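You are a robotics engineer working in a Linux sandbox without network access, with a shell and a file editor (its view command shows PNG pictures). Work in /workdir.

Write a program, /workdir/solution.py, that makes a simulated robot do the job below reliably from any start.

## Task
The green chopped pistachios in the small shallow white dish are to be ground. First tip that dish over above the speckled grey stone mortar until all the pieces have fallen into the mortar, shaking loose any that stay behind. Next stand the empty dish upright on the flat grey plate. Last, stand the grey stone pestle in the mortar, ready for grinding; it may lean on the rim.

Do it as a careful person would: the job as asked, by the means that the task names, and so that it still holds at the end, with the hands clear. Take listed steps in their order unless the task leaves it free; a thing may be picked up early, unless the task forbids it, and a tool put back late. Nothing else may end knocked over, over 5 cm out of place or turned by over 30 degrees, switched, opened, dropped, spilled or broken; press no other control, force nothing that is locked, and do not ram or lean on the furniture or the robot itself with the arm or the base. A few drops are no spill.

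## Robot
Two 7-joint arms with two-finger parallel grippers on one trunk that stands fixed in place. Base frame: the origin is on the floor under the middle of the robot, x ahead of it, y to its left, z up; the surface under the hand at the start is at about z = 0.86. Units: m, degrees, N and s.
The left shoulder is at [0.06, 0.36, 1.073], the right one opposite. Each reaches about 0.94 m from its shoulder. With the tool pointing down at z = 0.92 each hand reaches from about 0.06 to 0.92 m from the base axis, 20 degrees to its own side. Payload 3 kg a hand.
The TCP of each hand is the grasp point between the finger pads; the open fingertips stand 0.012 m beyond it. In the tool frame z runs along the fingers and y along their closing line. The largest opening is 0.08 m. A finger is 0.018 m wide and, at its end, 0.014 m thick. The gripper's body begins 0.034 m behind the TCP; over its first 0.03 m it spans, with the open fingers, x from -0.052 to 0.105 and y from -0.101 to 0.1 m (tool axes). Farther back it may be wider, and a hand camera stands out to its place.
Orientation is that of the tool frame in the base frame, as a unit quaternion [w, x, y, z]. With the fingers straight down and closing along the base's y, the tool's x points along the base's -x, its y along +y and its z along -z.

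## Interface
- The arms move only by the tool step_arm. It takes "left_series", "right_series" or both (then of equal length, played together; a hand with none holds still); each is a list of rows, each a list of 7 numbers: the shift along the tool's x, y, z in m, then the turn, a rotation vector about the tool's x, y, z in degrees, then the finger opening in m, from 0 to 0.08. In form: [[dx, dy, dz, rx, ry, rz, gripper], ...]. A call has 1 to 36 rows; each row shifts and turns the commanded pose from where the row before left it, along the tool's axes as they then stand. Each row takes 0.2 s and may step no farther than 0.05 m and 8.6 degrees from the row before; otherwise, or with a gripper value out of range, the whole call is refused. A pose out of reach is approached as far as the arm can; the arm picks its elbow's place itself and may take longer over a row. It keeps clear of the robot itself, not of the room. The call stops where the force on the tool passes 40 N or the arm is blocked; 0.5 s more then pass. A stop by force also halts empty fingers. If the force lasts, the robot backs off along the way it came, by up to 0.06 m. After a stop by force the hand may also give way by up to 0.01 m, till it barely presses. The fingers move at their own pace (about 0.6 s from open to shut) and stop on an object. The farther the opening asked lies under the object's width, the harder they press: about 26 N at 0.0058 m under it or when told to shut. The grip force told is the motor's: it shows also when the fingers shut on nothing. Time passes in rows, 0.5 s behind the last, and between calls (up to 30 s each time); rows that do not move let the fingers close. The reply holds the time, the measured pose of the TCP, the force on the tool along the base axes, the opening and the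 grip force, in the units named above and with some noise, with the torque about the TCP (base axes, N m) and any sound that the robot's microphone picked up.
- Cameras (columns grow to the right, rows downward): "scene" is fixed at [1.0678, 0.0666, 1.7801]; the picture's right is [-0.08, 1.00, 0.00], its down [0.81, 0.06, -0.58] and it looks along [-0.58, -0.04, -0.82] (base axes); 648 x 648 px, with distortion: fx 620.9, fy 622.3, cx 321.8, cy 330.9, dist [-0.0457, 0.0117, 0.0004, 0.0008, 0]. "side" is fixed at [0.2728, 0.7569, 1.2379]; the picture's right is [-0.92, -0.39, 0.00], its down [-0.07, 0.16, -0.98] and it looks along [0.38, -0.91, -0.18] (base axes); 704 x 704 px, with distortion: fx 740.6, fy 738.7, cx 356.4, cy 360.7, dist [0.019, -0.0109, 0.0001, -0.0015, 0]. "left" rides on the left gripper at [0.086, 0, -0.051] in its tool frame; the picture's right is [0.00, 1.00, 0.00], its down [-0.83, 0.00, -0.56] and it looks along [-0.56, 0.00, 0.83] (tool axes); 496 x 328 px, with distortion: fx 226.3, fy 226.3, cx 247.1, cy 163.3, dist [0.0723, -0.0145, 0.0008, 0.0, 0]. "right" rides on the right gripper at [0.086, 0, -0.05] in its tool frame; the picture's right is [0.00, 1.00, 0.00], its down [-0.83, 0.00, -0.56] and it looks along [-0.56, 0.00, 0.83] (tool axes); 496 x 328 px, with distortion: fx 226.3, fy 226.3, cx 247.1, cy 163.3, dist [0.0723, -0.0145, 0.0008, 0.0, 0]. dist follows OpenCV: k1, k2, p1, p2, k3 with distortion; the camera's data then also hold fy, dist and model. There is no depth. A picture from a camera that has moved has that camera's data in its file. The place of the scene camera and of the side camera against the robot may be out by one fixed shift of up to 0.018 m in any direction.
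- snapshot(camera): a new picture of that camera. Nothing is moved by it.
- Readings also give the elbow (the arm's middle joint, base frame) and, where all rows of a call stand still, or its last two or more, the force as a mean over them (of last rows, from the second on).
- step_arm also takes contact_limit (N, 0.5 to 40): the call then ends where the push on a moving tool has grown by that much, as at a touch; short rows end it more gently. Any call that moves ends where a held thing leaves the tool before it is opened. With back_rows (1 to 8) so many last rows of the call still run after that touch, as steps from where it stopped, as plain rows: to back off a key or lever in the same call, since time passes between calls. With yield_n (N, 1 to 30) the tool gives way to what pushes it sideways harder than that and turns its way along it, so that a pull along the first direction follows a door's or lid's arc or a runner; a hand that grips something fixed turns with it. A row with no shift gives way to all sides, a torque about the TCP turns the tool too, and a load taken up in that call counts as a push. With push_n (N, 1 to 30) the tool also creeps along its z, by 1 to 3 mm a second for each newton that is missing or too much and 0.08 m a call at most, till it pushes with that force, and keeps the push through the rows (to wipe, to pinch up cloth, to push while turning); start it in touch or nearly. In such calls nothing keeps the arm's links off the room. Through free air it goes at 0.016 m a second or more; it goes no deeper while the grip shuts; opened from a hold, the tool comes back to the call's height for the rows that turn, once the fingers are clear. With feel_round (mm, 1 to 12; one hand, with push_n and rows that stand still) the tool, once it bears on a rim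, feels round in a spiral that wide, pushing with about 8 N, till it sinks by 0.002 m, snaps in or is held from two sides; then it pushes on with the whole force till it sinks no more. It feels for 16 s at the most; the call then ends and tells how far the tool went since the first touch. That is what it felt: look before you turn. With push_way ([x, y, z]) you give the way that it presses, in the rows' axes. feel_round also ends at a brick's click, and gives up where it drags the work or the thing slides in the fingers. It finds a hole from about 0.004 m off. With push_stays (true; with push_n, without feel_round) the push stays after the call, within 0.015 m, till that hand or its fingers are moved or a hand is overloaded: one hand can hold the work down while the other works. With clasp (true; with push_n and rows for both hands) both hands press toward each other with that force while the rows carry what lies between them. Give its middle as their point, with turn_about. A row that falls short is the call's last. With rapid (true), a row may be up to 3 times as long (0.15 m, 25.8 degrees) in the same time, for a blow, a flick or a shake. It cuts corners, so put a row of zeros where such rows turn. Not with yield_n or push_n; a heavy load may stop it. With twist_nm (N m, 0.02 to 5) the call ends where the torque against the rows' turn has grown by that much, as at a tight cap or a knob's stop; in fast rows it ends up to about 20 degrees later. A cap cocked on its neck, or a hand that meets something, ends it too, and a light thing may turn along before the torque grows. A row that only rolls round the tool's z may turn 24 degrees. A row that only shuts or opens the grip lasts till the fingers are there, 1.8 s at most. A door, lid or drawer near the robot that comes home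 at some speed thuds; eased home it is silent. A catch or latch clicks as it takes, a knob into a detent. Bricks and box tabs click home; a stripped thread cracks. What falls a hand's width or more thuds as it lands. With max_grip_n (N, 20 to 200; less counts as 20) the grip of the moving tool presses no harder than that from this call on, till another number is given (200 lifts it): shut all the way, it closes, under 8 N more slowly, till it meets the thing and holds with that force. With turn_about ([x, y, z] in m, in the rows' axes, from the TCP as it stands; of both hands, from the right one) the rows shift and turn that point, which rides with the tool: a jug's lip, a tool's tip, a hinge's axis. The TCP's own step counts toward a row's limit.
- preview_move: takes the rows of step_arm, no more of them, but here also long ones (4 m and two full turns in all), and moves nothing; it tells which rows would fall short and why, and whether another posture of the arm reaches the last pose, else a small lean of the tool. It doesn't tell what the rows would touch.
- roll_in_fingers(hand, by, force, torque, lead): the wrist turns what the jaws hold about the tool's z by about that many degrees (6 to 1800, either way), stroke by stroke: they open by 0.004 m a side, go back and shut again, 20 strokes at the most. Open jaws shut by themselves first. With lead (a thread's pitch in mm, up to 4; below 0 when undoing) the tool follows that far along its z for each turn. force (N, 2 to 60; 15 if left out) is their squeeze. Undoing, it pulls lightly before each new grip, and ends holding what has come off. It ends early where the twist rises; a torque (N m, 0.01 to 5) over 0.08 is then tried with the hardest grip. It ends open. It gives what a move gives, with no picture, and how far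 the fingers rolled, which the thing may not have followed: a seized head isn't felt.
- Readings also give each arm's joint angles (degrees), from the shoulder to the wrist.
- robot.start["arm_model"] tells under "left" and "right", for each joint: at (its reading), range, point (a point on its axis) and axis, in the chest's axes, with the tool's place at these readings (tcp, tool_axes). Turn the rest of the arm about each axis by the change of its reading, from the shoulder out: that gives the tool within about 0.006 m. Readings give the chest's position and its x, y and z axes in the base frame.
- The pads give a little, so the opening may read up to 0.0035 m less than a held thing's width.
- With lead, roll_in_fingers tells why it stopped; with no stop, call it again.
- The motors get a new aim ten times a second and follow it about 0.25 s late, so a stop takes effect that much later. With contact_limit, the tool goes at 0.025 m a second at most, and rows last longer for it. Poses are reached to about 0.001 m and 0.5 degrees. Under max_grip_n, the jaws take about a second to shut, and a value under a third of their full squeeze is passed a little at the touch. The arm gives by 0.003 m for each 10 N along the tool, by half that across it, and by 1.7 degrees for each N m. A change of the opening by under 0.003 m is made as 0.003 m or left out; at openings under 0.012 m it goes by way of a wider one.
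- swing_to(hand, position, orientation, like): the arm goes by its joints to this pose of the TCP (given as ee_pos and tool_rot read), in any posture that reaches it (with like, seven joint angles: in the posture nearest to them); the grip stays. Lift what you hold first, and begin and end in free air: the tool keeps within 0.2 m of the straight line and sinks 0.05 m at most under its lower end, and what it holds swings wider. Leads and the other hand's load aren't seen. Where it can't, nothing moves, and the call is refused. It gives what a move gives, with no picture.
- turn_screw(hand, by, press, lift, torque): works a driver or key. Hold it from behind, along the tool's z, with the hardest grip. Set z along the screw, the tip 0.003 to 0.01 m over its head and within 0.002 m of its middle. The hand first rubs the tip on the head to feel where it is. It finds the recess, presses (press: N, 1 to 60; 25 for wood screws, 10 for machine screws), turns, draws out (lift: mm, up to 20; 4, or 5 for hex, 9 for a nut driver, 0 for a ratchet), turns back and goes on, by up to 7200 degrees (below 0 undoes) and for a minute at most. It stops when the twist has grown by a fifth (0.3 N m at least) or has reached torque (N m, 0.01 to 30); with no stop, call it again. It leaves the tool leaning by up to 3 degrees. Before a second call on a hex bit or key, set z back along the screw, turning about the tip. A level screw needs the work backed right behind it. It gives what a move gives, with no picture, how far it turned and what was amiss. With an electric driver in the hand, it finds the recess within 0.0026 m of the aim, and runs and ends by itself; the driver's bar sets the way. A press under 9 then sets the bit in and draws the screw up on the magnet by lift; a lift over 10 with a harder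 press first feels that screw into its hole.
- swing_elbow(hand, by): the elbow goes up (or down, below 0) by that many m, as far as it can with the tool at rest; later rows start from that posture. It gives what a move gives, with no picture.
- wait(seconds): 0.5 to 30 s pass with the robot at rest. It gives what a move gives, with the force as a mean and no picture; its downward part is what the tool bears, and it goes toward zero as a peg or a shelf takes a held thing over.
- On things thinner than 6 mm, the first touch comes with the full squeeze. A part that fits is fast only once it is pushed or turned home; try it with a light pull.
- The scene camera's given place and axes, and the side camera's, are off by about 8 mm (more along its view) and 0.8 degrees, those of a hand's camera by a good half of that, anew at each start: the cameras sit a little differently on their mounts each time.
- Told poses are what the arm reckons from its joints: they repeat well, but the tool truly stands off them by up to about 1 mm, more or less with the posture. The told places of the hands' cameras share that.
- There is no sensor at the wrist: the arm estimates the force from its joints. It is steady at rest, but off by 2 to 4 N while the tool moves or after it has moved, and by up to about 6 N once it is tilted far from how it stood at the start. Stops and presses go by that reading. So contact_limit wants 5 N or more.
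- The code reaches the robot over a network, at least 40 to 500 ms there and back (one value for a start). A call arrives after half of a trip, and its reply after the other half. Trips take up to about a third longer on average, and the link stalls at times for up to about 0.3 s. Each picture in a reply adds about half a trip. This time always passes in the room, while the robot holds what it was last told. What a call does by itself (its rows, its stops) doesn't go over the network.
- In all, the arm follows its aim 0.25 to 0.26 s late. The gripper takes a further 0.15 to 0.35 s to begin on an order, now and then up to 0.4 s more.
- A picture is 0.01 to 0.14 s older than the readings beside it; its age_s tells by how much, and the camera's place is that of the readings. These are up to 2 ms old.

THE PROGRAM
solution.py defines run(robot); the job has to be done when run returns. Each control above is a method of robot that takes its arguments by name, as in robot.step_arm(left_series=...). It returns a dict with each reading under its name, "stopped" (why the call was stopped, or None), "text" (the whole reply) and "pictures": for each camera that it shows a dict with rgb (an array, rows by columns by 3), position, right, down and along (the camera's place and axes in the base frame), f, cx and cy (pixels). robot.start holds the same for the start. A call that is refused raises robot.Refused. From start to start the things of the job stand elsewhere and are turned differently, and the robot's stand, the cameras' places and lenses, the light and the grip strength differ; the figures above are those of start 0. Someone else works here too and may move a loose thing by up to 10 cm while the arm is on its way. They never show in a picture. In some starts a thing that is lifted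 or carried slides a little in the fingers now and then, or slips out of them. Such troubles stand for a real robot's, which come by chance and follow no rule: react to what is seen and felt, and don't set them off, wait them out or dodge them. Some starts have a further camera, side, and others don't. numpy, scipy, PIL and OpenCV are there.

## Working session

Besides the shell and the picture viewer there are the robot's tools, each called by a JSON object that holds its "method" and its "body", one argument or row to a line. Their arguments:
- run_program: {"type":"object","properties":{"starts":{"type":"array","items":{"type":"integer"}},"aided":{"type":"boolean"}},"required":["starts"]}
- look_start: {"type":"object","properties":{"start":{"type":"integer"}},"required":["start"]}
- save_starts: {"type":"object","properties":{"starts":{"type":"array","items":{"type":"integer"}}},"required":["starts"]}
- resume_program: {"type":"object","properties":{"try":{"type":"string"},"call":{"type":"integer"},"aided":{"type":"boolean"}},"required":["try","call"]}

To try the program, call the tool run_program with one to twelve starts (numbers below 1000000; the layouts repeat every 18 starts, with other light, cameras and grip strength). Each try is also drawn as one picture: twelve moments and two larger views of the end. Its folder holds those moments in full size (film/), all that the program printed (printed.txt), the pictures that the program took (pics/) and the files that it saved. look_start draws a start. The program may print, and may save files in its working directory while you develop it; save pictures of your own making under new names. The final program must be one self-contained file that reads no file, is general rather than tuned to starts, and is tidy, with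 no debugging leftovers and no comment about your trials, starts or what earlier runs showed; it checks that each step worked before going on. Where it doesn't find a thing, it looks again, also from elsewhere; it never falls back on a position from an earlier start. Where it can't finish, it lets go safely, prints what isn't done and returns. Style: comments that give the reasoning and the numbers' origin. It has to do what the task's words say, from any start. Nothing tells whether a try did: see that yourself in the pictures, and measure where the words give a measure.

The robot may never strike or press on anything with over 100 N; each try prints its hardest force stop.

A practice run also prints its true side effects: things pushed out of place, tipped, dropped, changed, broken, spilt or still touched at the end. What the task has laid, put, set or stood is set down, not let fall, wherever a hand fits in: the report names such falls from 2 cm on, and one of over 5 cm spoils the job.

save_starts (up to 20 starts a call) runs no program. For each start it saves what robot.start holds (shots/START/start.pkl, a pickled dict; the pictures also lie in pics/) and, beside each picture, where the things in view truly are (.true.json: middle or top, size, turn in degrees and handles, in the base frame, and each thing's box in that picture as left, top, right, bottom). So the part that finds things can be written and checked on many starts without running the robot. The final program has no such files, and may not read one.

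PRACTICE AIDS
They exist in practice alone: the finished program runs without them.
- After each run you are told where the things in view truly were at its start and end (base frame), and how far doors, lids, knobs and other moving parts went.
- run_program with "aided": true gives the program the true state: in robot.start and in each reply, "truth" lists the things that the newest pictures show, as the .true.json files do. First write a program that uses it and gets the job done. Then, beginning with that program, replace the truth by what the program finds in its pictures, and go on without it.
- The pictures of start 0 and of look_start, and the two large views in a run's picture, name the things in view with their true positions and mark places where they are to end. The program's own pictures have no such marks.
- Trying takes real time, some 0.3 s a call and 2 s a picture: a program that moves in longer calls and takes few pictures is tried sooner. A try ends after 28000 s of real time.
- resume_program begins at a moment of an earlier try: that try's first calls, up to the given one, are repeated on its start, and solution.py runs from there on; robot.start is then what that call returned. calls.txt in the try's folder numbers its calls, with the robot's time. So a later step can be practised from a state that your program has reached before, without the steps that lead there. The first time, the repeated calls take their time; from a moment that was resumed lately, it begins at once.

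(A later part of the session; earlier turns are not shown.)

```bash
cd /workdir; ls; ls runs | tail -20; cat dev/exp_lift.py; wc -l src/*
```

```text
build.sh
crops.py
dev
pics
runs
shots
solution.py
src
start0
summ.py
S_start40
S_start400057
S_start41
S_start42
S_start43
S_start44
S_start45
S_start46
S_start47
S_start48
S_start49
S_start5
S_start50
S_start51
S_start52
S_start53
S_start6
S_start7
S_start8
S_start9

def run(robot):
    TRUTH.clear(); LOG.clear(); CALLS.clear(); JOB.clear(); SAID.clear()
    robot = Proxy(robot); job = Job(robot); out = []; job.survey(); home = true_pose('dish')
    Workplace.find = lambda self, name, view, near: (true_pose(name), 1.0)
    def loose():
        p = robot.snapshot(camera='scene')['pictures']['scene']; v = View(p)
        return p['rgb']
    job.take(BY_RIM, lambda arm, grip: job.outlook(arm, 'dish', grip, 'mortar', pourings()))
    a = job.holder; grip = inv(job.as_taken); a.move(job.way_up[2], GENTLE); a.grip(.018)
    frame = job.way_up[2] @ job.as_taken; yaw0 = TRUTH['dish']['turned'] if 'turned' in TRUTH['dish'] else 0
    try:
        for k, force in enumerate(PLAN):
            if TRUTH['dish']['tilt'] > 10: break
            tool = pose(frame[:3, :3], true_pose('dish')[:3, 3]) @ grip
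            if norm((tool - a.aim)[:3, 3]) > .002: a.move([a.aim @ back(.04), tool @ back(.04), tool], STEADY)
            a.grip(0.0, max_grip_n=force); w0 = a.width
            def state(): return np.r_[robot.t, 1e3 * a.width, 1e3 * ((inv(a.pose) @ np.r_[TRUTH['dish']['centre'], 1])[:3] - carried(job.as_taken, CENTRE['dish'][None])[0]), TRUTH['dish']['tilt']]
            rec = [state()]
            a.move(shift(UP * .03) @ tool, GENTLE); rec.append(state())
            a.move(shift(UP * .03 + (home - tool @ job.as_taken)[:3, 3] * [1, 1, 0] + X * .005) @ tool, GENTLE); rec.append(state())
            event = np.abs(np.array(rec)[1:, 4] - rec[0][4]).max() > 3 or a.width < .001
            if a.width > .001: a.move(shift(UP * (.875 - TRUTH['dish']['centre'][2])) @ a.aim, GENTLE)
            a.grip(.018)
            pic = None
            if event or k % 10 == 0:
                a.move(a.aim @ back(.13), STEADY); pic = robot.snapshot(camera=a.side)['pictures'][a.side]['rgb']
            out.append((force, np.array(rec), event, pic))
    finally:
        pickle.dump(out, open('lifts.pkl', 'wb')); _print(len(out), 'lifts', sum(o[2] for o in out), 'events')
  160 src/a_head.py
  414 src/b_vision.py
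  206 src/c_arm.py
  125 src/d_paths.py
  600 src/e_job.py
 1505 total
```

```bash
cd /workdir; cat src/a_head.py src/c_arm.py
```

```text
"""Tip the pistachios into the mortar, stand the dish on the plate, stand the pestle in the mortar.

The things are found by fitting their known shapes to the pictures.  Every move is chosen among many
candidates by a model of the arm, and every step is checked by sight or touch before the next begins.
Lengths are in m, angles in degrees, places in the base frame unless said otherwise.
"""
import contextlib
import copy
import itertools
from functools import cached_property
from typing import Callable, NamedTuple

import cv2
import numpy as np
from numpy.linalg import inv, norm
from scipy import ndimage
from scipy.spatial.distance import cdist
from scipy.spatial.transform import Rotation

# ---------------------------------------------------------------- the things, as measured in pictures

TABLE = 0.86                                    # height of the table top, from the robot's data
AREA = ((0.35, 1.10), (-0.62, 0.62))            # x and y range of the table top that the hands reach
DISH_R, DISH_H = 0.0413, 0.0295                 # crest of the dish's rim: radius, height over its foot
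DISH_RINGS = np.array([(0.0420, 0.0), (0.0425, -0.001), (0.0405, -0.0095), (0.0355, -0.0185), (0.025, -0.0295)])
DISH_WALL = 16                                  # the upper wall leans outward by this much
MORTAR_R, MORTAR_H, MORTAR_BORE = 0.065, 0.090, 0.049
MORTAR_FLOOR = 0.024                            # inner floor over the table
MORTAR_RINGS = np.array([(0.064, 0.0875), (0.065, 0.078), (0.0632, 0.058), (0.0557, 0.036), (0.041, 0.002)])
PLATE_R, PLATE_H, PLATE_FLOOR = 0.0995, 0.019, 0.006
# The pestle is 0.151 long.  As a chain of balls: (distance from the middle of its bulb, radius).
PESTLE_BALLS = np.array([(0.000, 0.0190), (0.009, 0.0193), (0.021, 0.0180), (0.033, 0.0160), (0.045, 0.0143),
                         (0.057, 0.0135), (0.069, 0.0135), (0.081, 0.0138), (0.093, 0.0142), (0.105, 0.0146),
                         (0.118, 0.0143)])
BULB = 0.0195                                   # height of the bulb's middle over what it rests on
PESTLE_MIDDLE, PESTLE_BALANCE = 0.0565, 0.048   # from the bulb to half its length, and to where it balances
PESTLE_KNOB = 0.122                             # from the bulb to the thickest place of the thin end
PESTLE_SLOPE = 2.4                              # a lying pestle's axis dips so much toward the thin end

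PAD = (0.009, 0.0108, -0.0042, 0.0095)          # a dark finger pad: half width, z of its tip and back, thickness

X, Y, UP = np.eye(3)


# ---------------------------------------------------------------- geometry

def unit(v):
    return v / np.maximum(norm(v, axis=-1, keepdims=True), 1e-9)


def dot(a, b):
    return np.sum(a * b, axis=-1, keepdims=True)


def heading(angle):
    """Level unit vector(s) at this angle from the base's x."""
    a = np.radians(angle)
    return np.stack([np.cos(a), np.sin(a), np.zeros_like(a)], -1)


def bearing(v):
    return np.degrees(np.arctan2(v[..., 1], v[..., 0]))


def turn(axis, angle):
    """Rotation matrix (or matrices) about an axis, by Rodrigues' formula."""
    cross = np.cross(np.eye(3), unit(np.asarray(axis, float))[..., None, :])
    angle = np.radians(angle)[..., None, None]
    return np.eye(3) + np.sin(angle) * cross + (1 - np.cos(angle)) * (cross @ cross)


def angle_between(a, b):
    return np.degrees(np.arccos(np.clip(dot(unit(a), unit(b))[..., 0], -1, 1)))


def on_table(xy, height=0.0):
    xy = np.asarray(xy, float)[..., :2]
    return np.concatenate([xy, np.full(xy.shape[:-1] + (1,), TABLE + height)], -1)


def apart(a, b):
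    """Level distance."""
    return norm(np.asarray(a)[..., :2] - np.asarray(b)[..., :2], axis=-1)


def lattice(*axes):
    return np.stack(np.meshgrid(*axes, indexing='ij'), -1).reshape(-1, len(axes))


def ramp(x, zero, one):
    return np.clip((x - zero) / (one - zero), 0, 1)


def pose(rotation=np.eye(3), position=(0.0, 0.0, 0.0)):
    """4 x 4 transform(s); the arguments broadcast."""
    matrix = np.zeros(np.broadcast_shapes(np.shape(rotation)[:-2], np.shape(position)[:-1]) + (4, 4))
    matrix[..., :3, :3], matrix[..., :3, 3], matrix[..., 3, 3] = rotation, position, 1
    return matrix


def shift(position):
    return pose(position=position)


def spin(axis, angle):
    return pose(turn(axis, angle))


def carried(transform, points):
    """Points (n x 3) as moved by the transform(s)."""
    return points @ np.swapaxes(transform[..., :3, :3], -1, -2) + transform[..., None, :3, 3]


def rotation_vector(matrix):
    return Rotation.from_matrix(matrix[..., :3, :3]).as_rotvec(degrees=True)


def between(start, end, fractions):
    """Poses on the straight way from one pose to another."""
    fractions = np.asarray(fractions)[:, None]
    turned = Rotation.from_rotvec(fractions * rotation_vector(inv(start) @ end), degrees=True).as_matrix()
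    return pose(start[:3, :3] @ turned, start[:3, 3] + fractions * (end - start)[:3, 3])


def twist(matrix):
    """The part of a rotation that is about the z axis."""
    return np.degrees(np.arctan2(matrix[..., 1, 0] - matrix[..., 0, 1], matrix[..., 0, 0] + matrix[..., 1, 1]))


def combine(*choices):
    """All products that take one transform from each choice."""
    products = np.eye(4)[None]
    for choice in choices:
        products = (products[:, None] @ np.reshape(choice, (-1, 4, 4))).reshape(-1, 4, 4)
    return products


# Each thing has a frame.  Mortar and plate: at the middle of the foot.  Dish: at the middle of the rim, with x
# away from the grip.  Pestle: in the bulb, with x along the shaft.  At rest they lie so over their spot:
RESTING = {'mortar': pose(), 'plate': pose(), 'dish': shift(UP * DISH_H),
           'pestle': shift([-PESTLE_MIDDLE, 0, BULB]) @ spin(Y, PESTLE_SLOPE)}
# Upright cylinders that enclose them: (x, y, z of the top, radius).
COLUMNS = {'mortar': np.array([(0, 0, MORTAR_H, MORTAR_R)]), 'plate': np.array([(0, 0, PLATE_H, PLATE_R)]),
           'dish': np.array([(0, 0, 0, DISH_R + 0.001)]), 'pestle': PESTLE_BALLS @ [(1, 0, 0, 0), (0, 0, 1, 1)]}
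DEPTHS = {'mortar': MORTAR_H, 'plate': PLATE_H, 'dish': DISH_H, 'pestle': 2 * BULB}


def hull(name, place):
    """Points round a thing's columns, whose hull covers it."""
    tops, radii = COLUMNS[name][:, :3], COLUMNS[name][:, 3]
    rings = (tops[:, None] + heading(np.arange(0.0, 360, 30)) * (radii[:, None, None] + 0.006)).reshape(-1, 3)
    return carried(place, np.concatenate([rings + UP * 0.004, rings - UP * (DEPTHS[name] + 0.004)]))


def leaning(lean):
    """The pestle in the mortar's frame: bulb on the floor, and shaft so far off plumb against the edge of the bore."""
    angle = np.radians(lean)
    height = MORTAR_FLOOR + BULB
    offset = MORTAR_BORE - (MORTAR_H - height) * np.tan(angle) - PESTLE_BALLS[:, 1].min() / np.cos(angle)
    return pose(turn(Y, np.subtract(lean, 90)), np.multiply.outer(offset, X) + UP * height)


# ---------------------------------------------------------------- the arms

# The hand as balls (x, y, z, radius) in the tool frame, from the gripper's data and the arm's looks.
FINGER = np.array([(0, 0.007, 0.003, 0.010), (0, 0.009, -0.010, 0.011), (0, 0.018, -0.026, 0.012)])
FINGERS = 2 * len(FINGER)
HAND = np.array([(0, y, -0.066, 0.033) for y in (-0.072, -0.036, 0, 0.036, 0.072)]
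                + [(0, -0.086, -0.050, 0.017), (0, 0.086, -0.050, 0.017), (-0.034, 0, -0.054, 0.024),
                   (0.090, 0, -0.059, 0.026), (0.050, 0, -0.080, 0.016),                      # camera and its stalk
                   (0, 0, -0.130, 0.070), (0, 0, -0.190, 0.055), (0, 0, -0.250, 0.052)])      # wrist
# The forearm: (share of the way from wrist to elbow, offset toward the robot's middle, radius).
FOREARM = np.array([(0, -0.005, 0.055), (0, 0.075, 0.058), (0.22, 0.080, 0.045), (0.45, 0.045, 0.065),
                    (0.70, 0, 0.070), (1, 0, 0.100)])

CAMERA, WRIST = np.array([0.086, 0, -0.051]), np.array([0, 0, -0.21])
SIGHT_ANGLE = -28                               # about the tool's y: the middle of the view that the fingers leave free
SIGHT = turn(Y, SIGHT_ANGLE) @ UP
EASY_REACH = 0.74                               # from shoulder to wrist; the arm is straight at 0.80
DOWN = pose(np.diag([-1.0, 1.0, -1.0]))         # the tool pointing straight down
OPEN = 0.08
BRISK, STEADY, GENTLE = (0.04, 7.5), (0.02, 6), (0.006, 3)      # paces: m and degrees a row of 0.2 s
LIGHT_SQUEEZE, FULL_SQUEEZE = 20, 200           # N; the least and the greatest limit that the grip takes
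TOUCH = 7                                       # N; the force reading is off by up to 4 N while the arm moves


class Trouble(Exception):
    """A step did not go as planned.  It is tried again from what can then be seen."""


class BadGrip(Trouble):
    """What is held has to be put down and taken anew."""


class OutOfReach(BadGrip):
    """No arm can get there as things stand."""


class Failure(Exception):
    """The job cannot be finished."""


class Arm:
    """One arm: a model of it to plan with, and its moves."""

    def __init__(self, robot, side):
        self.robot, self.side = robot, side
        model = robot.start['arm_model'][side]
        chest = pose(np.transpose(robot.start['chest axes']), robot.start['chest position'])
        self.axes = unit(model['axis'] @ chest[:3, :3].T)
        self.points = carried(chest, np.array(model['point']))
        self.tool = chest @ pose(Rotation.from_matrix(np.transpose(model['tool_axes'])).as_matrix(), model['tcp'])
        self.zero = np.array(model['at'])
        self.low, self.high = np.array(model['range']).T
        # The arm is stretched where joint 4 reads 26, and the wrist loses a freedom where joint 6 reads 0.
        self.low[[3, 5]] = 27, 6
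        self.shoulder = self.points[0]
        self.inward = -np.sign(self.shoulder[1])
        self.note(robot.start)
        self.aim = self.pose                    # rows count from the commanded pose, not the measured one
        self.opening = min(self.width, OPEN)
        self.rest = self.pose
        self.aside = shift(self.shoulder + [0.32, -0.12 * self.inward, 0.15]) @ DOWN
        self.camera_shift = np.zeros(3)

    def note(self, reply):
        quaternion = np.roll(reply[self.side + '_tool_rot'], -1)
        self.pose = pose(Rotation.from_quat(quaternion).as_matrix(), reply[self.side + '_ee_pos'])
        self.joints = np.array(reply[self.side + '_joint angles'])
        self.width = reply[self.side + '_width']

    def links(self, joints):
        """How each link has moved since the start, for joint angles (..., 7)."""
        rotations = turn(self.axes, joints - self.zero)
        steps = pose(rotations, self.points - (rotations @ self.points[..., None])[..., 0])
        return np.stack(list(itertools.accumulate(np.moveaxis(steps, -3, 0), np.matmul)), -3)

    def solve(self, goals, joints, rounds):
        """Joint angles for tool poses by damped least squares, and how far each misses (0.2 m count as 1 rad).

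        Joint 3 stays, and so the elbow stays up; the real arm, which may also swing its elbow, can do no less.
        """
        for _ in range(rounds):
            links = self.links(joints)
            tool = links[:, -1] @ self.tool
            miss = np.hstack([(goals - tool)[:, :3, 3], 0.2 * np.radians(rotation_vector(goals @ inv(tool)))])
            axes = (links[..., :3, :3] @ self.axes[..., None])[..., 0]
            levers = tool[:, None, :3, 3] - carried(links, self.points[:, None])[..., 0, :]
            effect = np.concatenate([np.cross(axes, levers), 0.2 * axes], -1)
            effect[:, 2] = 0
            step = np.degrees(effect @ np.linalg.solve(np.swapaxes(effect, 1, 2) @ effect + 1e-4 * np.eye(6), miss[..., None]))[..., 0]
            joints = joints + step / np.maximum(np.abs(step).max(1, keepdims=True) / 25, 1)
            joints[:, :6] = np.clip(joints[:, :6], self.low[:6], self.high[:6])
        return joints, norm(miss, axis=1)

    def postures(self, paths, joints=None):
        """Joint angles along tool paths (n x k poses), and a cost for each that grows near the joints' limits."""
        if joints is None:
            joints = np.tile(self.zero * [1, 1, 0, 1, 0, 1, 1], (len(paths), 1))
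            seed = self.links(joints[:1])[0, -1] @ self.tool
            joints[:, 6] += twist(inv(seed) @ paths[:, 0]) * np.sign(self.axes[6] @ self.tool[:3, 2])
            joints, _ = self.solve(paths[:, 0], joints, 10)
            middle = (self.low[6] + self.high[6]) / 2
            joints[:, 6] = (joints[:, 6] - middle + 180) % 360 - 180 + middle
        else:
            joints = np.tile(joints, (len(paths), 1))
        postures, costs = [], np.zeros(len(paths))
        for goals in np.swapaxes(paths, 0, 1):
            joints, miss = self.solve(goals, joints, 7)
            margin = np.minimum(joints - self.low, self.high - joints).min(1)
            costs = np.maximum(costs, np.where((miss > 0.001) | (margin < 0), np.inf, np.exp(-margin.clip(0) / 15) + 3 * np.exp(-margin.clip(0) / 8)))
            postures.append(joints)
        return np.stack(postures, 1), costs

    def balls(self, joints, opening):
        """The hand and forearm as centres (..., m, 3) and radii (m); the fingers come first."""
        finger = FINGER + [0, opening / 2, 0, 0]
        hand = np.concatenate([finger, finger * [1, -1, 1, 1], HAND])
        links = self.links(joints)
        elbow = carried(links[..., 3, :, :], self.points[3:4])
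        wrist = carried(links[..., 4, :, :], self.points[5:6])
        inward = links[..., 4, None, :3, :3] @ self.axes[5] * self.inward
        forearm = wrist + FOREARM[:, :1] * (elbow - wrist) + FOREARM[:, 1:2] * inward
        return (np.concatenate([carried(links[..., 6, :, :] @ self.tool, hand[:, :3]), forearm], -2),
                np.concatenate([hand[:, 3], FOREARM[:, 2]]))

    def body(self):
        """The balls as the arm now stands; the measured pose takes the model's error out."""
        centres, radii = self.balls(self.joints, self.width)
        return carried(self.pose @ inv(self.links(self.joints)[-1] @ self.tool), centres), radii

    def raised(self, place, height):
        """A pose brought up to a height, and as much nearer as eases an arm that is close to being stretched."""
        rise = UP * max(height - place[2, 3], 0)
        wrist = carried(place, WRIST[None])[0] - self.shoulder
        level = np.sqrt(max(norm(wrist) - 0.012, EASY_REACH) ** 2 - (wrist + rise)[2] ** 2)
        return shift(rise - unit(wrist * [1, 1, 0]) * max(norm(wrist[:2]) - level, 0)) @ place

    def ways_to(self, goal, height):
        """Two ways to a pose at no less than a height, which turn about the vertical in either sense."""
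        start, end = self.raised(self.aim, height), self.raised(goal, height)
        fractions = np.linspace(0, 1, 10)
        short = twist(end @ inv(start))
        ways = []
        for angle in (short, short - np.copysign(360, short)):
            way = between(start, pose(turn(UP, -angle) @ end[:3, :3], end[:3, 3]), fractions)
            way[:, :3, :3] = turn(UP, angle * fractions) @ way[:, :3, :3]
            ways.append(way)
        return np.array(ways)

    def rows(self, poses):
        steps = inv(np.concatenate([[self.aim], poses[:-1]])) @ poses
        return {self.side + '_series': np.column_stack([steps[:, :3, 3], rotation_vector(steps), np.full(len(steps), self.opening)]).tolist()}

    def reaches(self, poses):
        """The robot's own word on a path."""
        try:
            return 'fall short' not in self.robot.preview_move(**self.rows(poses))['text']
        except self.robot.Refused:
            return False

    def play(self, poses, **options):
        """One row for each pose; gives the reason if the arm did not get through them."""
        try:
            reply = self.robot.step_arm(**self.rows(poses), **options)
        except self.robot.Refused as refusal:
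            return str(refusal)
        self.note(reply)
        # Poses are reached to about 0.001 m and 0.5 degrees; a greater miss means that the aim is not known.
        miss = max(norm((self.pose - poses[-1])[:3, 3]) / 0.0015, norm(rotation_vector(inv(self.pose) @ poses[-1])))
        self.aim = poses[-1] if miss < 1 and not reply['stopped'] else self.pose
        return reply['stopped'] or ('it fell short' if miss > 5 else None)

    def move(self, keys, pace, **options):
        """Go through key poses in straight lines; gives the reason if the arm was stopped."""
        poses = []
        for start, end in itertools.pairwise([self.aim, *np.reshape(keys, (-1, 4, 4))]):
            rows = max(norm((end - start)[:3, 3]) / pace[0], norm(rotation_vector(inv(start) @ end)) / pace[1])
            count = int(np.ceil(rows - 1e-3))
            poses += list(between(start, end, np.arange(1, count + 1) / count)) if count else []
        for first in range(0, len(poses), 36):
            stopped = self.play(np.array(poses[first:first + 36]), **options)
            if stopped:
                return stopped
        return None

    def go(self, keys, pace, **options):
        stopped = self.move(keys, pace, **options)
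        if stopped:
            raise Trouble(f'the {self.side} arm stopped: {stopped}')

    def grip(self, opening, **options):
        self.opening = opening
        self.play(self.aim[None], **options)

    def swing_home(self):
        """Back to the pose and posture of the start, from high enough for the swing to sink and stray."""
        if np.abs(self.aim - self.rest).max() < 0.02:
            return
        self.move(self.raised(self.aim, 1.16), STEADY)
        if self.pose[2, 3] > 1.12:
            start = self.robot.start
            with contextlib.suppress(self.robot.Refused):
                self.note(self.robot.swing_to(hand=self.side, position=start[self.side + '_ee_pos'],
                                              orientation=start[self.side + '_tool_rot'], like=self.zero.tolist()))
                self.aim = self.pose
```

```bash
cd /workdir; cat src/d_paths.py
```

```text
# ---------------------------------------------------------------- grips and paths

# A path is a row of key poses of the held thing (or of the empty tool) in the frame of the thing it leads to.
# The functions give many paths that are all the same to the task, but not to the arm.
YAWS = spin(UP, np.arange(0.0, 360, 15))[:, None]
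# Level moves that a lying pestle may be given.
SLIDES = shift(heading(np.arange(0.0, 360, 30)) * np.array([0.07, 0.12])[:, None, None]).reshape(-1, 4, 4)

# Tipping: (angle, the lip's place ahead of the mortar's middle, its height over the rim).  The lip stays as low
# as the foot of the dish, and later the palm, allow, and a little short because the pieces fall forward.
TIPPING = np.array([(0, 0.030, 0.065), (25, 0.015, 0.045), (50, 0.0, 0.032), (70, -0.008, 0.025), (90, -0.010, 0.025),
                    (105, -0.010, 0.040), (118, -0.008, 0.054), (128, -0.005, 0.070)])
LAST_LOOK = 2                                   # index of the last angle at which no piece falls yet
PESTLE_SWING = 70                               # so far its weight turns the pestle in a light pinch
PESTLE_LEAN = 21                                # off plumb: steeper, the bulb meets the wall; flatter, it skids away


def back(distance):
    """A step back along the fingers."""
    return shift(UP * -distance)


def reaching(grip):
    """Tool poses over the thing, just short of it, and on it."""
    return [grip @ back(0.135), grip @ back(0.04), grip]


def liftings(grip):
    return YAWS @ np.array([*reaching(grip), shift(UP * 0.03) @ grip])


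def swung(grip, angle=PESTLE_SWING):
    """The grip once the pestle has swung about its knob."""
    return shift(X * PESTLE_KNOB) @ spin(Y, angle) @ shift(X * -PESTLE_KNOB) @ grip


def raisings(grip):
    """The fingers lift the thin end in an arc about the bulb, till the pestle is plumb.

    At first the bulb stays on the table and the pestle turns in the pinch.  For the rest, where its weight has
    little lever, it hangs free and the hand turns with it.
    """
    rise, lift = np.array([(15, 0), (30, 0), (45, 0.001), (58, 0.003), (PESTLE_SWING, 0.010), (90 + PESTLE_SLOPE, 0.020)]).T
    return np.array([[*reaching(grip), *shift(np.outer(lift, UP)) @ spin(Y, -rise) @ swung(grip, rise.clip(max=PESTLE_SWING))]])


def uprootings(grip):
    return spin(X, np.arange(0.0, 360, 30))[:, None] @ np.array([*reaching(grip), shift(X * 0.02) @ grip])


def slidings(grip):
    """The pestle is eased off the table by 3 mm and drawn along."""
    eased = shift(UP * 0.003) @ grip
    slides = spin(Y, -PESTLE_SLOPE) @ SLIDES @ spin(Y, PESTLE_SLOPE)
    return np.array([[*reaching(grip), eased, *between(eased, slide @ eased, [0.5, 1]), slide @ grip] for slide in slides])


class Hold(NamedTuple):
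    """A way to take a thing."""
    name: str
    grips: np.ndarray                           # tool poses in the thing's frame; the first is the ideal
    paths: Callable                             # from a grip to the tool paths that take the thing with it
    opening: float                              # on the way in and out
    widths: tuple                               # what a good grip reads; the pads give by up to 0.003
    squeeze: float = FULL_SQUEEZE


# The dish is wider than the jaws open, so they pinch its wall, leaning as the wall does.  With the TCP level with
# the rim the inner fingertip ends just over the bend to the floor.  A sideways lean adds reach.
BY_RIM = Hold('dish', combine(shift([-DISH_R, 0, 0.0015]), spin(Y, -DISH_WALL), spin(UP, [90, -90]), DOWN,
                              [back(-0.0018), spin(Y, -18), spin(Y, 18)]), liftings, 0.018, (0.0012, 0.0055))
# The wall has 14 flats.  On a flat the pinch reads 0.0025 and lets the dish slide; astride the edge between two
# it reads 0.0045 and holds far better.
FLAT, ASTRIDE = 360 / 14, 0.0038
# Taken by the knob, the pestle (3 N) pulls with 0.2 N m.  The lightest pinch holds about a third of that, so it
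# works as a hinge in which the bulb stays down.  The fingertips pass 0.002 to 0.005 m over the table.
BY_THIN_END = Hold('pestle', combine(shift([PESTLE_KNOB - 0.007, 0, 0.0015]), spin(Y, [0, 8, -8, 16, -15, 24]),
                                     spin(UP, [180, 0]), DOWN), raisings, 0.056, (0.021, 0.033), LIGHT_SQUEEZE)
# A pestle that stands on end is taken from above.
BY_TOP = Hold('pestle', combine(shift(X * (PESTLE_KNOB + 0.001)), spin(Y, [90, 70, 110]), DOWN), uprootings, 0.066, (0.021, 0.033))
# If the thin end is too far off, or too near the mortar for the palm, the pestle is first moved by another part.
BY_ANY_PART = Hold('pestle', combine(shift([(PESTLE_BALANCE, 0, 0.005), (0.005, 0, 0.003)]), spin(UP, [0, 25, -25]),
                                     spin(Y, [0, 12, -12]), spin(X, [0, 9, -9]), spin(UP, [180, 0]), DOWN),
                   slidings, 0.066, (0.021, 0.042))


def pourings():
    """The lip opposite the grip goes down: no finger is in the way, and the weight does not twist the pinch."""
    angle, ahead, height = TIPPING.T
    return YAWS @ shift(np.outer(ahead, X) + np.outer(MORTAR_H + height, UP)) @ spin(Y, angle) @ shift(X * -DISH_R)


def settings(height=0.0, short=0.0):
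    """The dish comes from the side of the grip down on a surface at this height, so much short of the middle."""
    return YAWS @ shift([(-short - 0.03, 0, height + 0.12), (-short, 0, height + 0.025), (-short, 0, height)]) @ RESTING['dish']


def platings():
    """The plate's floor is flat to 0.055 m from its middle, so the foot may stand 0.02 m off it to spare reach."""
    return np.concatenate([settings(PLATE_FLOOR), settings(PLATE_FLOOR, 0.02)])


def standings():
    """The pestle goes plumb into the bore, leans till its shaft lies on the rim, and slides down to the floor.

    It aims 0.004 m into the rim, which the pinch takes up like a hinge: falling through a gap would kick the bulb away.
    It may lean either way in that hinge, and to spare reach it may lean already as it goes in, with room to swing back.
    """
    leant = shift(X * 0.004) @ leaning(PESTLE_LEAN) @ shift(np.outer([0.018, 0], X))
    bulbs = np.outer([MORTAR_H + 0.025 + BULB, MORTAR_FLOOR + 0.03 + BULB], UP)
    paths = [YAWS @ np.concatenate([pose(turn(Y, lean - 90), bulbs - X * room), leant]) for lean, room in ((0, 0), (PESTLE_LEAN, 0.012))]
    return np.concatenate([path @ spin(X, roll) for path in paths for roll in (0, 180)])


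def makeshift(paths):
    """A cost for each path, by how far it departs from the first in the thing's tilt at the start and place at the end."""
    return 0.15 * angle_between(paths[:, 0, 2, :3], paths[0, 0, 2, :3]) + 25 * norm(paths[:, -1, :2, 3], axis=1)


def lookouts(distances, slants):
    """Tool poses from which the camera has the origin in its line of sight."""
    return combine(YAWS[::2], spin(Y, slants), shift(np.outer(distances, UP)), spin(Y, SIGHT_ANGLE), spin(UP, 180), DOWN,
                   shift(-CAMERA))[:, None]
```

```bash
cd /workdir; sed -n 1,310p src/e_job.py
```

```text
# ---------------------------------------------------------------- the table, and getting about over it

CELL = 0.005
CELLS = on_table(places(CELL)).reshape(*[len(np.arange(low, high, CELL)) for low, high in AREA], 3)
LOW_CLUTTER, TALL_CLUTTER = 0.05, 0.125         # heights taken for small things, and for those over 0.14 m wide
PASSAGE = TABLE + 0.13                          # what travels stays above this: over the mortar and tall clutter


def disc(radius):
    return cv2.getStructuringElement(cv2.MORPH_ELLIPSE, (2 * round(radius / CELL) + 1,) * 2)


def distances(mask):
    """For each cell, how far off the nearest marked one is."""
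    return ndimage.distance_transform_edt(~mask) * CELL if mask.any() else np.ones(mask.shape)


def cell_values(grid, points):
    return ndimage.map_coordinates(grid, np.moveaxis(points[..., :2] - CELLS[0, 0, :2], -1, 0) / CELL, order=1, mode='nearest')


def middle(name, place):
    return place[:3, 3] + place[:3, 0] * (PESTLE_MIDDLE if name == 'pestle' else 0)


def moved(name, before, after):
    return apart(*[carried(place, COLUMNS[name][:, :3]) for place in (before, after)]).max()


def blocked(tools, target, centres, radii):
    """For cameras on tools at these poses: the share of a target's surroundings that is out of view or behind balls."""
    eyes = carried(tools, CAMERA[None])
    rays = target + heading(np.arange(0.0, 360, 45)) * 0.07 + UP * 0.04 - eyes
    sight = tools[:, None, :3, :3] @ SIGHT
    offsets = centres.reshape(-1, 3) - eyes[:, :, None]
    along = (dot(offsets, rays[:, :, None]) / dot(rays, rays)[:, :, None]).clip(0, 1)
    behind = norm(offsets - along * rays[:, :, None], axis=-1).reshape(len(tools), -1, len(centres), len(radii)) < radii
    astray = (angle_between(rays, sight) > 24) | (norm(rays, axis=-1) > 0.58)
    return (behind.any(-1) | astray[..., None]).mean((1, 2))


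class Workplace:
    """What is known of the things and the arms, how it is kept up to date, and how the arms get about."""

    def __init__(self, robot):
        self.robot = robot
        self.arms = [Arm(robot, 'left'), Arm(robot, 'right')]
        self.at = {}                            # pose of each thing, as last seen standing
        self.doubted = set()                    # things that have to be looked for before the next step
        self.missed_at = {name: [] for name in RESTING}     # places at which a look did not show the thing
        self.holder = self.hold = None          # the arm that holds a thing, and its Hold
        self.as_taken = self.in_hand = None     # that thing's pose in the tool frame, at first and now
        self.poured = self.pestle_raised = False
        self.low_clutter = self.tall_clutter = self.inland = np.ones(CELLS.shape[:2])

    @property
    def held(self):
        return self.hold.name if self.hold else None

    def slipped(self):
        return self.hold is not None and self.holder.width < self.hold.widths[0] / 2

    def other(self, arm):
        return self.arms[arm is self.arms[0]]

    def offset(self, name, other):
        """Level distance between two things."""
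        return apart(self.at[name][:3, 3], self.at[other][:3, 3]) if name in self.at and other in self.at else np.inf

    def view(self, arm, picture=None):
        """A hand camera's picture, with the robot's own parts left out."""
        picture = picture or self.robot.snapshot(camera=arm.side)['pictures'][arm.side]
        view = View(picture, arm.pose[:3, :3] @ arm.camera_shift)
        view.hide_balls(*self.other(arm).body())
        view.hide_balls(*[part[:FINGERS] for part in arm.body()])
        return view

    def views(self):
        return [self.view(arm) for arm in self.arms]

    def survey(self):
        """Set the hand cameras right, find the four things and map the rest of the table."""
        views = []
        for arm in self.arms:
            picture = self.robot.start['pictures'].get(arm.side) or self.robot.snapshot(camera=arm.side)['pictures'][arm.side]
            arm.camera_shift = camera_shift(View(picture), arm.pose, arm.width)
            views.append(self.view(arm, picture))
        unseen = [name for name in RESTING if not self.sight(name, views)]
        self.map_table(views + [view for name in unseen for view in self.locate(name)])

    def find(self, name, view, near):
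        """The best fit of a thing in a view, and its score, which is 1 or more for a sure one."""
        # Stone would be taken for stone, and the dish may stand on the plate.
        others = {'pestle': {'mortar'}, 'plate': {'dish'}}.get(name, set()) & self.at.keys() - {self.held}
        bodies = [hull(other, self.at[other]) for other in others]
        if name == 'pestle' and self.pestle_raised:
            place, score = find_pestle_in_mortar(view, self.at['mortar'])
            if score >= 1:
                return place, score
            # A shaft that sticks out of the mortar would pass for a pestle on the table behind it.
            bodies.append(carried(combine(self.at['mortar'], YAWS, leaning(np.array([10, 30, 50]))), X[None] * 0.14)[:, 0])
        if self.held:
            bodies.append(hull(self.held, self.holder.pose @ self.in_hand))
        view = view.without(bodies, 0.85 if near is None or name == 'dish' else 0.55)
        if name == 'dish':
            on_plate = 'plate' in self.at and near is not None and apart(near, self.at['plate'][:3, 3]) < PLATE_R
            return find_dish(view, near, not self.poured, PLATE_FLOOR * on_plate)
        if name == 'pestle':
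            return find_pestle(view, near, self.at.get(name, np.zeros((4, 4))), self.pestle_raised)
        return (find_mortar if name == 'mortar' else find_plate)(view, near)

    def fits(self, name, views, near):
        """A thing's fits in these views, the most exact first: the nearer the camera, the less its error of aim counts."""
        if near is None:
            return sorted((self.find(name, view, near) for view in views), key=lambda fit: -fit[1])
        return (self.find(name, view, near) for view in sorted(views, key=lambda view: norm(view.eye - near)))

    def sight(self, name, views, near=None):
        """Search these views for a thing, and note its place if it shows."""
        for place, score in self.fits(name, views, near):
            if score >= 1:
                self.at[name] = place
                self.doubted.discard(name)
                return True
        # A pestle may roll far, and nothing else on the table looks like it.
        return name == 'pestle' and near is not None and self.sight(name, views)

    def locate(self, name):
        """Look for a thing from here, from several sides of its last place, and all over the table; gives the views."""
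        last = [middle(name, self.at[name])] if name in self.at else []
        if last and self.sight(name, views := self.views(), last[0]):
            return views
        tried = [arm.aim[:3, 3] for arm in self.arms]
        for number, spot in enumerate(last * 3 + list(on_table(lattice((0.6, 0.8), (0.2, 0.0, -0.25))))):
            paths = shift(on_table(spot)) @ lookouts([0.33, 0.40], [10, 25, 40])
            # Seen along its shaft, a pestle shows little.
            end_on = (paths[:, 0, :3, :3] @ SIGHT @ self.at[name][:3, 0]) ** 2 if name == 'pestle' and last else 0
            options = []
            for arm in self.arms:
                if arm is not self.holder:
                    centres, radii = self.other(arm).body()
                    costs = self.rate(arm, paths, OPEN) + 5 * blocked(paths[:, 0], spot, centres[None], radii)
                    costs += 4 * np.exp(-cdist(paths[:, 0, :3, 3], tried) / 0.08).sum(1) + 4 * end_on
                    options += zip(costs, itertools.repeat(arm), paths)
            with contextlib.suppress(OutOfReach):
                arm = self.set_out(options)[1]
                tried.append(arm.aim[:3, 3])
                if self.sight(name, views := [self.view(arm)], spot if number < 3 * len(last) else None):
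                    return views
        raise Failure(f'the {name} cannot be found')

    def check(self, name, *views):
        """Look whether a thing is still in its place, right before a move that depends on that."""
        before = self.at[name]
        # A thing that was twice found unmoved after it did not show is merely hidden from here.
        confirmed = sum(moved(name, before, place) < 0.015 for place in self.missed_at[name]) >= 2
        for place, score in self.fits(name, views, middle(name, before)):
            if score >= 1:
                self.at[name] = place
                if moved(name, before, place) > 0.02:
                    raise Trouble(f'the {name} is no longer where it was')
                return
            # A half hidden thing fits less well; but by chance the best fit would hardly land on the old place.
            confirmed |= score > 0.1 and moved(name, before, place) < 0.012
        if not confirmed:
            self.missed_at[name].append(before)
            self.doubted.add(name)
            raise Trouble(f'the {name} does not show where it was')

    def check_grip(self):
        """Feel that the thing is still held, and see how a dish now sits in the fingers; gives the view."""
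        arm = self.holder
        if self.slipped():
            raise Trouble(f'the {self.held} has slipped out')
        view = self.view(arm)
        if self.held == 'dish':
            self.in_hand = fit_held_dish(view, arm.pose, self.as_taken)
        return view

    def map_table(self, views):
        """Mark as clutter what no view shows as bare table, and measure the bare room round the mortar."""
        bare = np.zeros(CELLS.shape[:2], bool)
        busy = bare.copy()
        for view in views:
            seen, plain = view.sample(CELLS, view.plain)
            # Specks and veins go first; closing then fills the outlines of white bowls.
            rough = cv2.morphologyEx((seen & (plain < 0.5)).astype(np.uint8), cv2.MORPH_OPEN, np.ones((2, 2)))
            rough = cv2.morphologyEx(rough, cv2.MORPH_CLOSE, disc(0.015)) > 0
            bare |= seen & ~rough
            for name, place in self.at.items():
                view.hide(hull(name, place))
            busy |= rough & view.sample(CELLS)[0]
        clutter = cv2.morphologyEx((busy & ~bare).astype(np.uint8), cv2.MORPH_OPEN, disc(0.01))      # drops the table's edges
        self.low_clutter = distances(clutter > 0)
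        self.tall_clutter = distances(cv2.morphologyEx(cv2.morphologyEx(clutter, cv2.MORPH_CLOSE, disc(0.04)), cv2.MORPH_OPEN, disc(0.07)) > 0)
        # The table top is taken to be the hull of the bare patch that the mortar stands in.
        patches = ndimage.label(distances(~bare) > 0.012)[0]
        counts = np.bincount(patches[apart(CELLS, self.at['mortar'][:3, 3]) < 0.15], minlength=2)
        top = np.zeros(bare.shape, np.uint8)
        if patches.any():
            cv2.fillConvexPoly(top, cv2.convexHull(cv2.findNonZero((patches == counts[1:].argmax() + 1).astype(np.uint8))), 1)
        self.inland = distances(top == 0)

    def obstacles(self, gone=None):
        """(name, top, radius) of the columns of the things that stand on the table."""
        for name in sorted((self.at.keys() & COLUMNS.keys()) - {gone, self.held}):
            for x, y, z, radius in COLUMNS[name]:
                yield name, (self.at[name] @ [x, y, 0, 1])[:3] + UP * z, radius

    def room(self, points, gone=None):
        """How much bare table there is round these points."""
        return np.min([cell_values(np.minimum(self.low_clutter, self.inland), points)]
                      + [apart(points, top) - radius for _, top, radius in self.obstacles(gone)], 0)

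    def rate(self, arm, paths, opening, target=None, gone=None, joints=None, avoid=None):
        """A cost for each tool path, infinite if it is out of reach or hits something.

        The fingers may come near the target and the plate under a dish; the thing that is gone (or held) is not in the way.
        """
        postures, costs = arm.postures(paths, joints)
        centres, radii = arm.balls(postures, opening)
        height = centres[..., 2]
        gaps = height - TABLE - radii
        gaps[..., :FINGERS] = np.inf
        for name, top, radius in self.obstacles(gone):
            gap = np.hypot((apart(centres, top) - radius).clip(0), (height - top[2]).clip(0)) - radii
            first = FINGERS if name == target or (name, target) == ('plate', 'dish') else 0
            gaps[..., first:] = np.minimum(gaps, gap)[..., first:]
        gaps = gaps.min(1)
        costs += np.where(gaps.min(1) < 0.002, np.inf, np.exp(-gaps.clip(0) / 0.012).sum(1))
        # The clutter's heights are only assumed, so it makes a path dear but not impossible.
        for grid, top, weight in ((self.low_clutter, LOW_CLUTTER, 1.0), (self.tall_clutter, TALL_CLUTTER, 0.2)):
            gaps = np.hypot(cell_values(grid, centres), (height - TABLE - top).clip(0)) - radii
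            costs += weight * np.exp(-gaps.min(1).clip(-0.015) / 0.012).sum(1)
        if avoid is not None:
            gaps = np.array([(cdist(path.reshape(-1, 3), avoid[0]) - avoid[1] - np.tile(radii, len(path))[:, None]).min() for path in centres])
            costs += np.where(gaps < 0.025, np.inf, 2 * np.exp(-gaps.clip(0) / 0.04))
        return costs

    def travel_height(self, arm):
        """How high the TCP has to be for whatever hangs from the hand to pass over everything."""
        below = arm.aim[2, 3] - hull(self.held, arm.aim @ self.in_hand)[:, 2].min() if arm is self.holder else 0.03
        return max([PASSAGE] + [top[2] + 0.04 for _, top, _ in self.obstacles()]) + below

    def way_to(self, arm, path, avoid=None):
        """The better way to a path's first pose; None if there is none."""
        ways = arm.ways_to(path[0], self.travel_height(arm))
        _, costs = arm.postures(np.concatenate([ways[:, 1:], [path] * 2], 1), arm.joints)
        if avoid is not None:
            costs += self.rate(arm, ways[:, 1:], arm.opening, joints=arm.joints, avoid=avoid)
        return ways[costs.argmin()] if np.isfinite(costs.min()) else None

    def stand_by(self, arm, busy, way, path, watched):
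        """Bring the idle arm out of the busy one's way and path, and to where it has the watched thing in view."""
        centres, radii = busy.balls(busy.postures(np.concatenate([way, path])[None], busy.joints)[0][0], busy.opening)
        if arm is self.holder:
            # It must not tilt what it holds.
            spots = [arm.aim, *[pose(arm.aim[:3, :3], spot[:3, 3]) for spot in (arm.rest, arm.aside)]]
        else:
            spots = [arm.aim, arm.rest, arm.aside]
            if watched:
                spots += list((shift(self.at[watched][:3, 3]) @ lookouts([0.38, 0.48], [30, 45]))[:, 0])
        spots = np.array(spots)
        costs = self.rate(arm, spots[:, None], arm.opening, avoid=(centres.reshape(-1, 3), np.tile(radii, len(centres))))
        costs += 2 * norm((spots - arm.aim)[:, :3, 3], axis=1) + 0.5 * (np.arange(len(spots)) > 0)
        if watched:
            costs += 5 * blocked(spots, self.at[watched][:3, 3], centres[len(way):], radii)
        for index in np.argsort(costs)[:8]:
            if not np.isfinite(costs[index]):
                break
            if index == 0:
                return True
            own_way = self.way_to(arm, spots[index:index + 1], busy.body())
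            if own_way is not None and arm.reaches(own_way):
                arm.go([*own_way, spots[index]], STEADY if arm is self.holder else BRISK)
                return True
        return False

    def set_out(self, options, watched=None):
        """Go to the start of the cheapest (cost, arm, tool path, ...) that the robot can follow, and give that option."""
        for option in sorted((option for option in options if np.isfinite(option[0])), key=lambda option: option[0])[:10]:
            arm, path = option[1:3]
            way = self.way_to(arm, path)
            if way is not None and self.stand_by(self.other(arm), arm, way, path, watched) and arm.reaches(np.concatenate([way, path])):
                arm.go([*way, path[0]], STEADY if arm is self.holder else BRISK)
                return option
        raise OutOfReach('there is no way for the hand to its next place')


# ---------------------------------------------------------------- the job

ROUNDS = 25                                     # steps in all, repeated ones included
POURS = 3                                       # what sticks through so many is left in the dish
SHAKES = (0.02, 0.035, 0.045)                   # ever longer strokes
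ONE_PIECE = 1.5                                 # square mm of green; a piece is 3 mm or more across


class Job(Workplace):

    def __init__(self, robot):
        super().__init__(robot)
        self.pours = self.regrips = 0
        self.empty = self.inspected = False
        self.way_up = None                      # the tool path by which the held thing was taken

    def tools(self, goal, paths, in_hand=None):
        """The tool poses that take the held thing along paths to a goal."""
        return self.at[goal] @ paths @ inv(self.in_hand if in_hand is None else in_hand)
```

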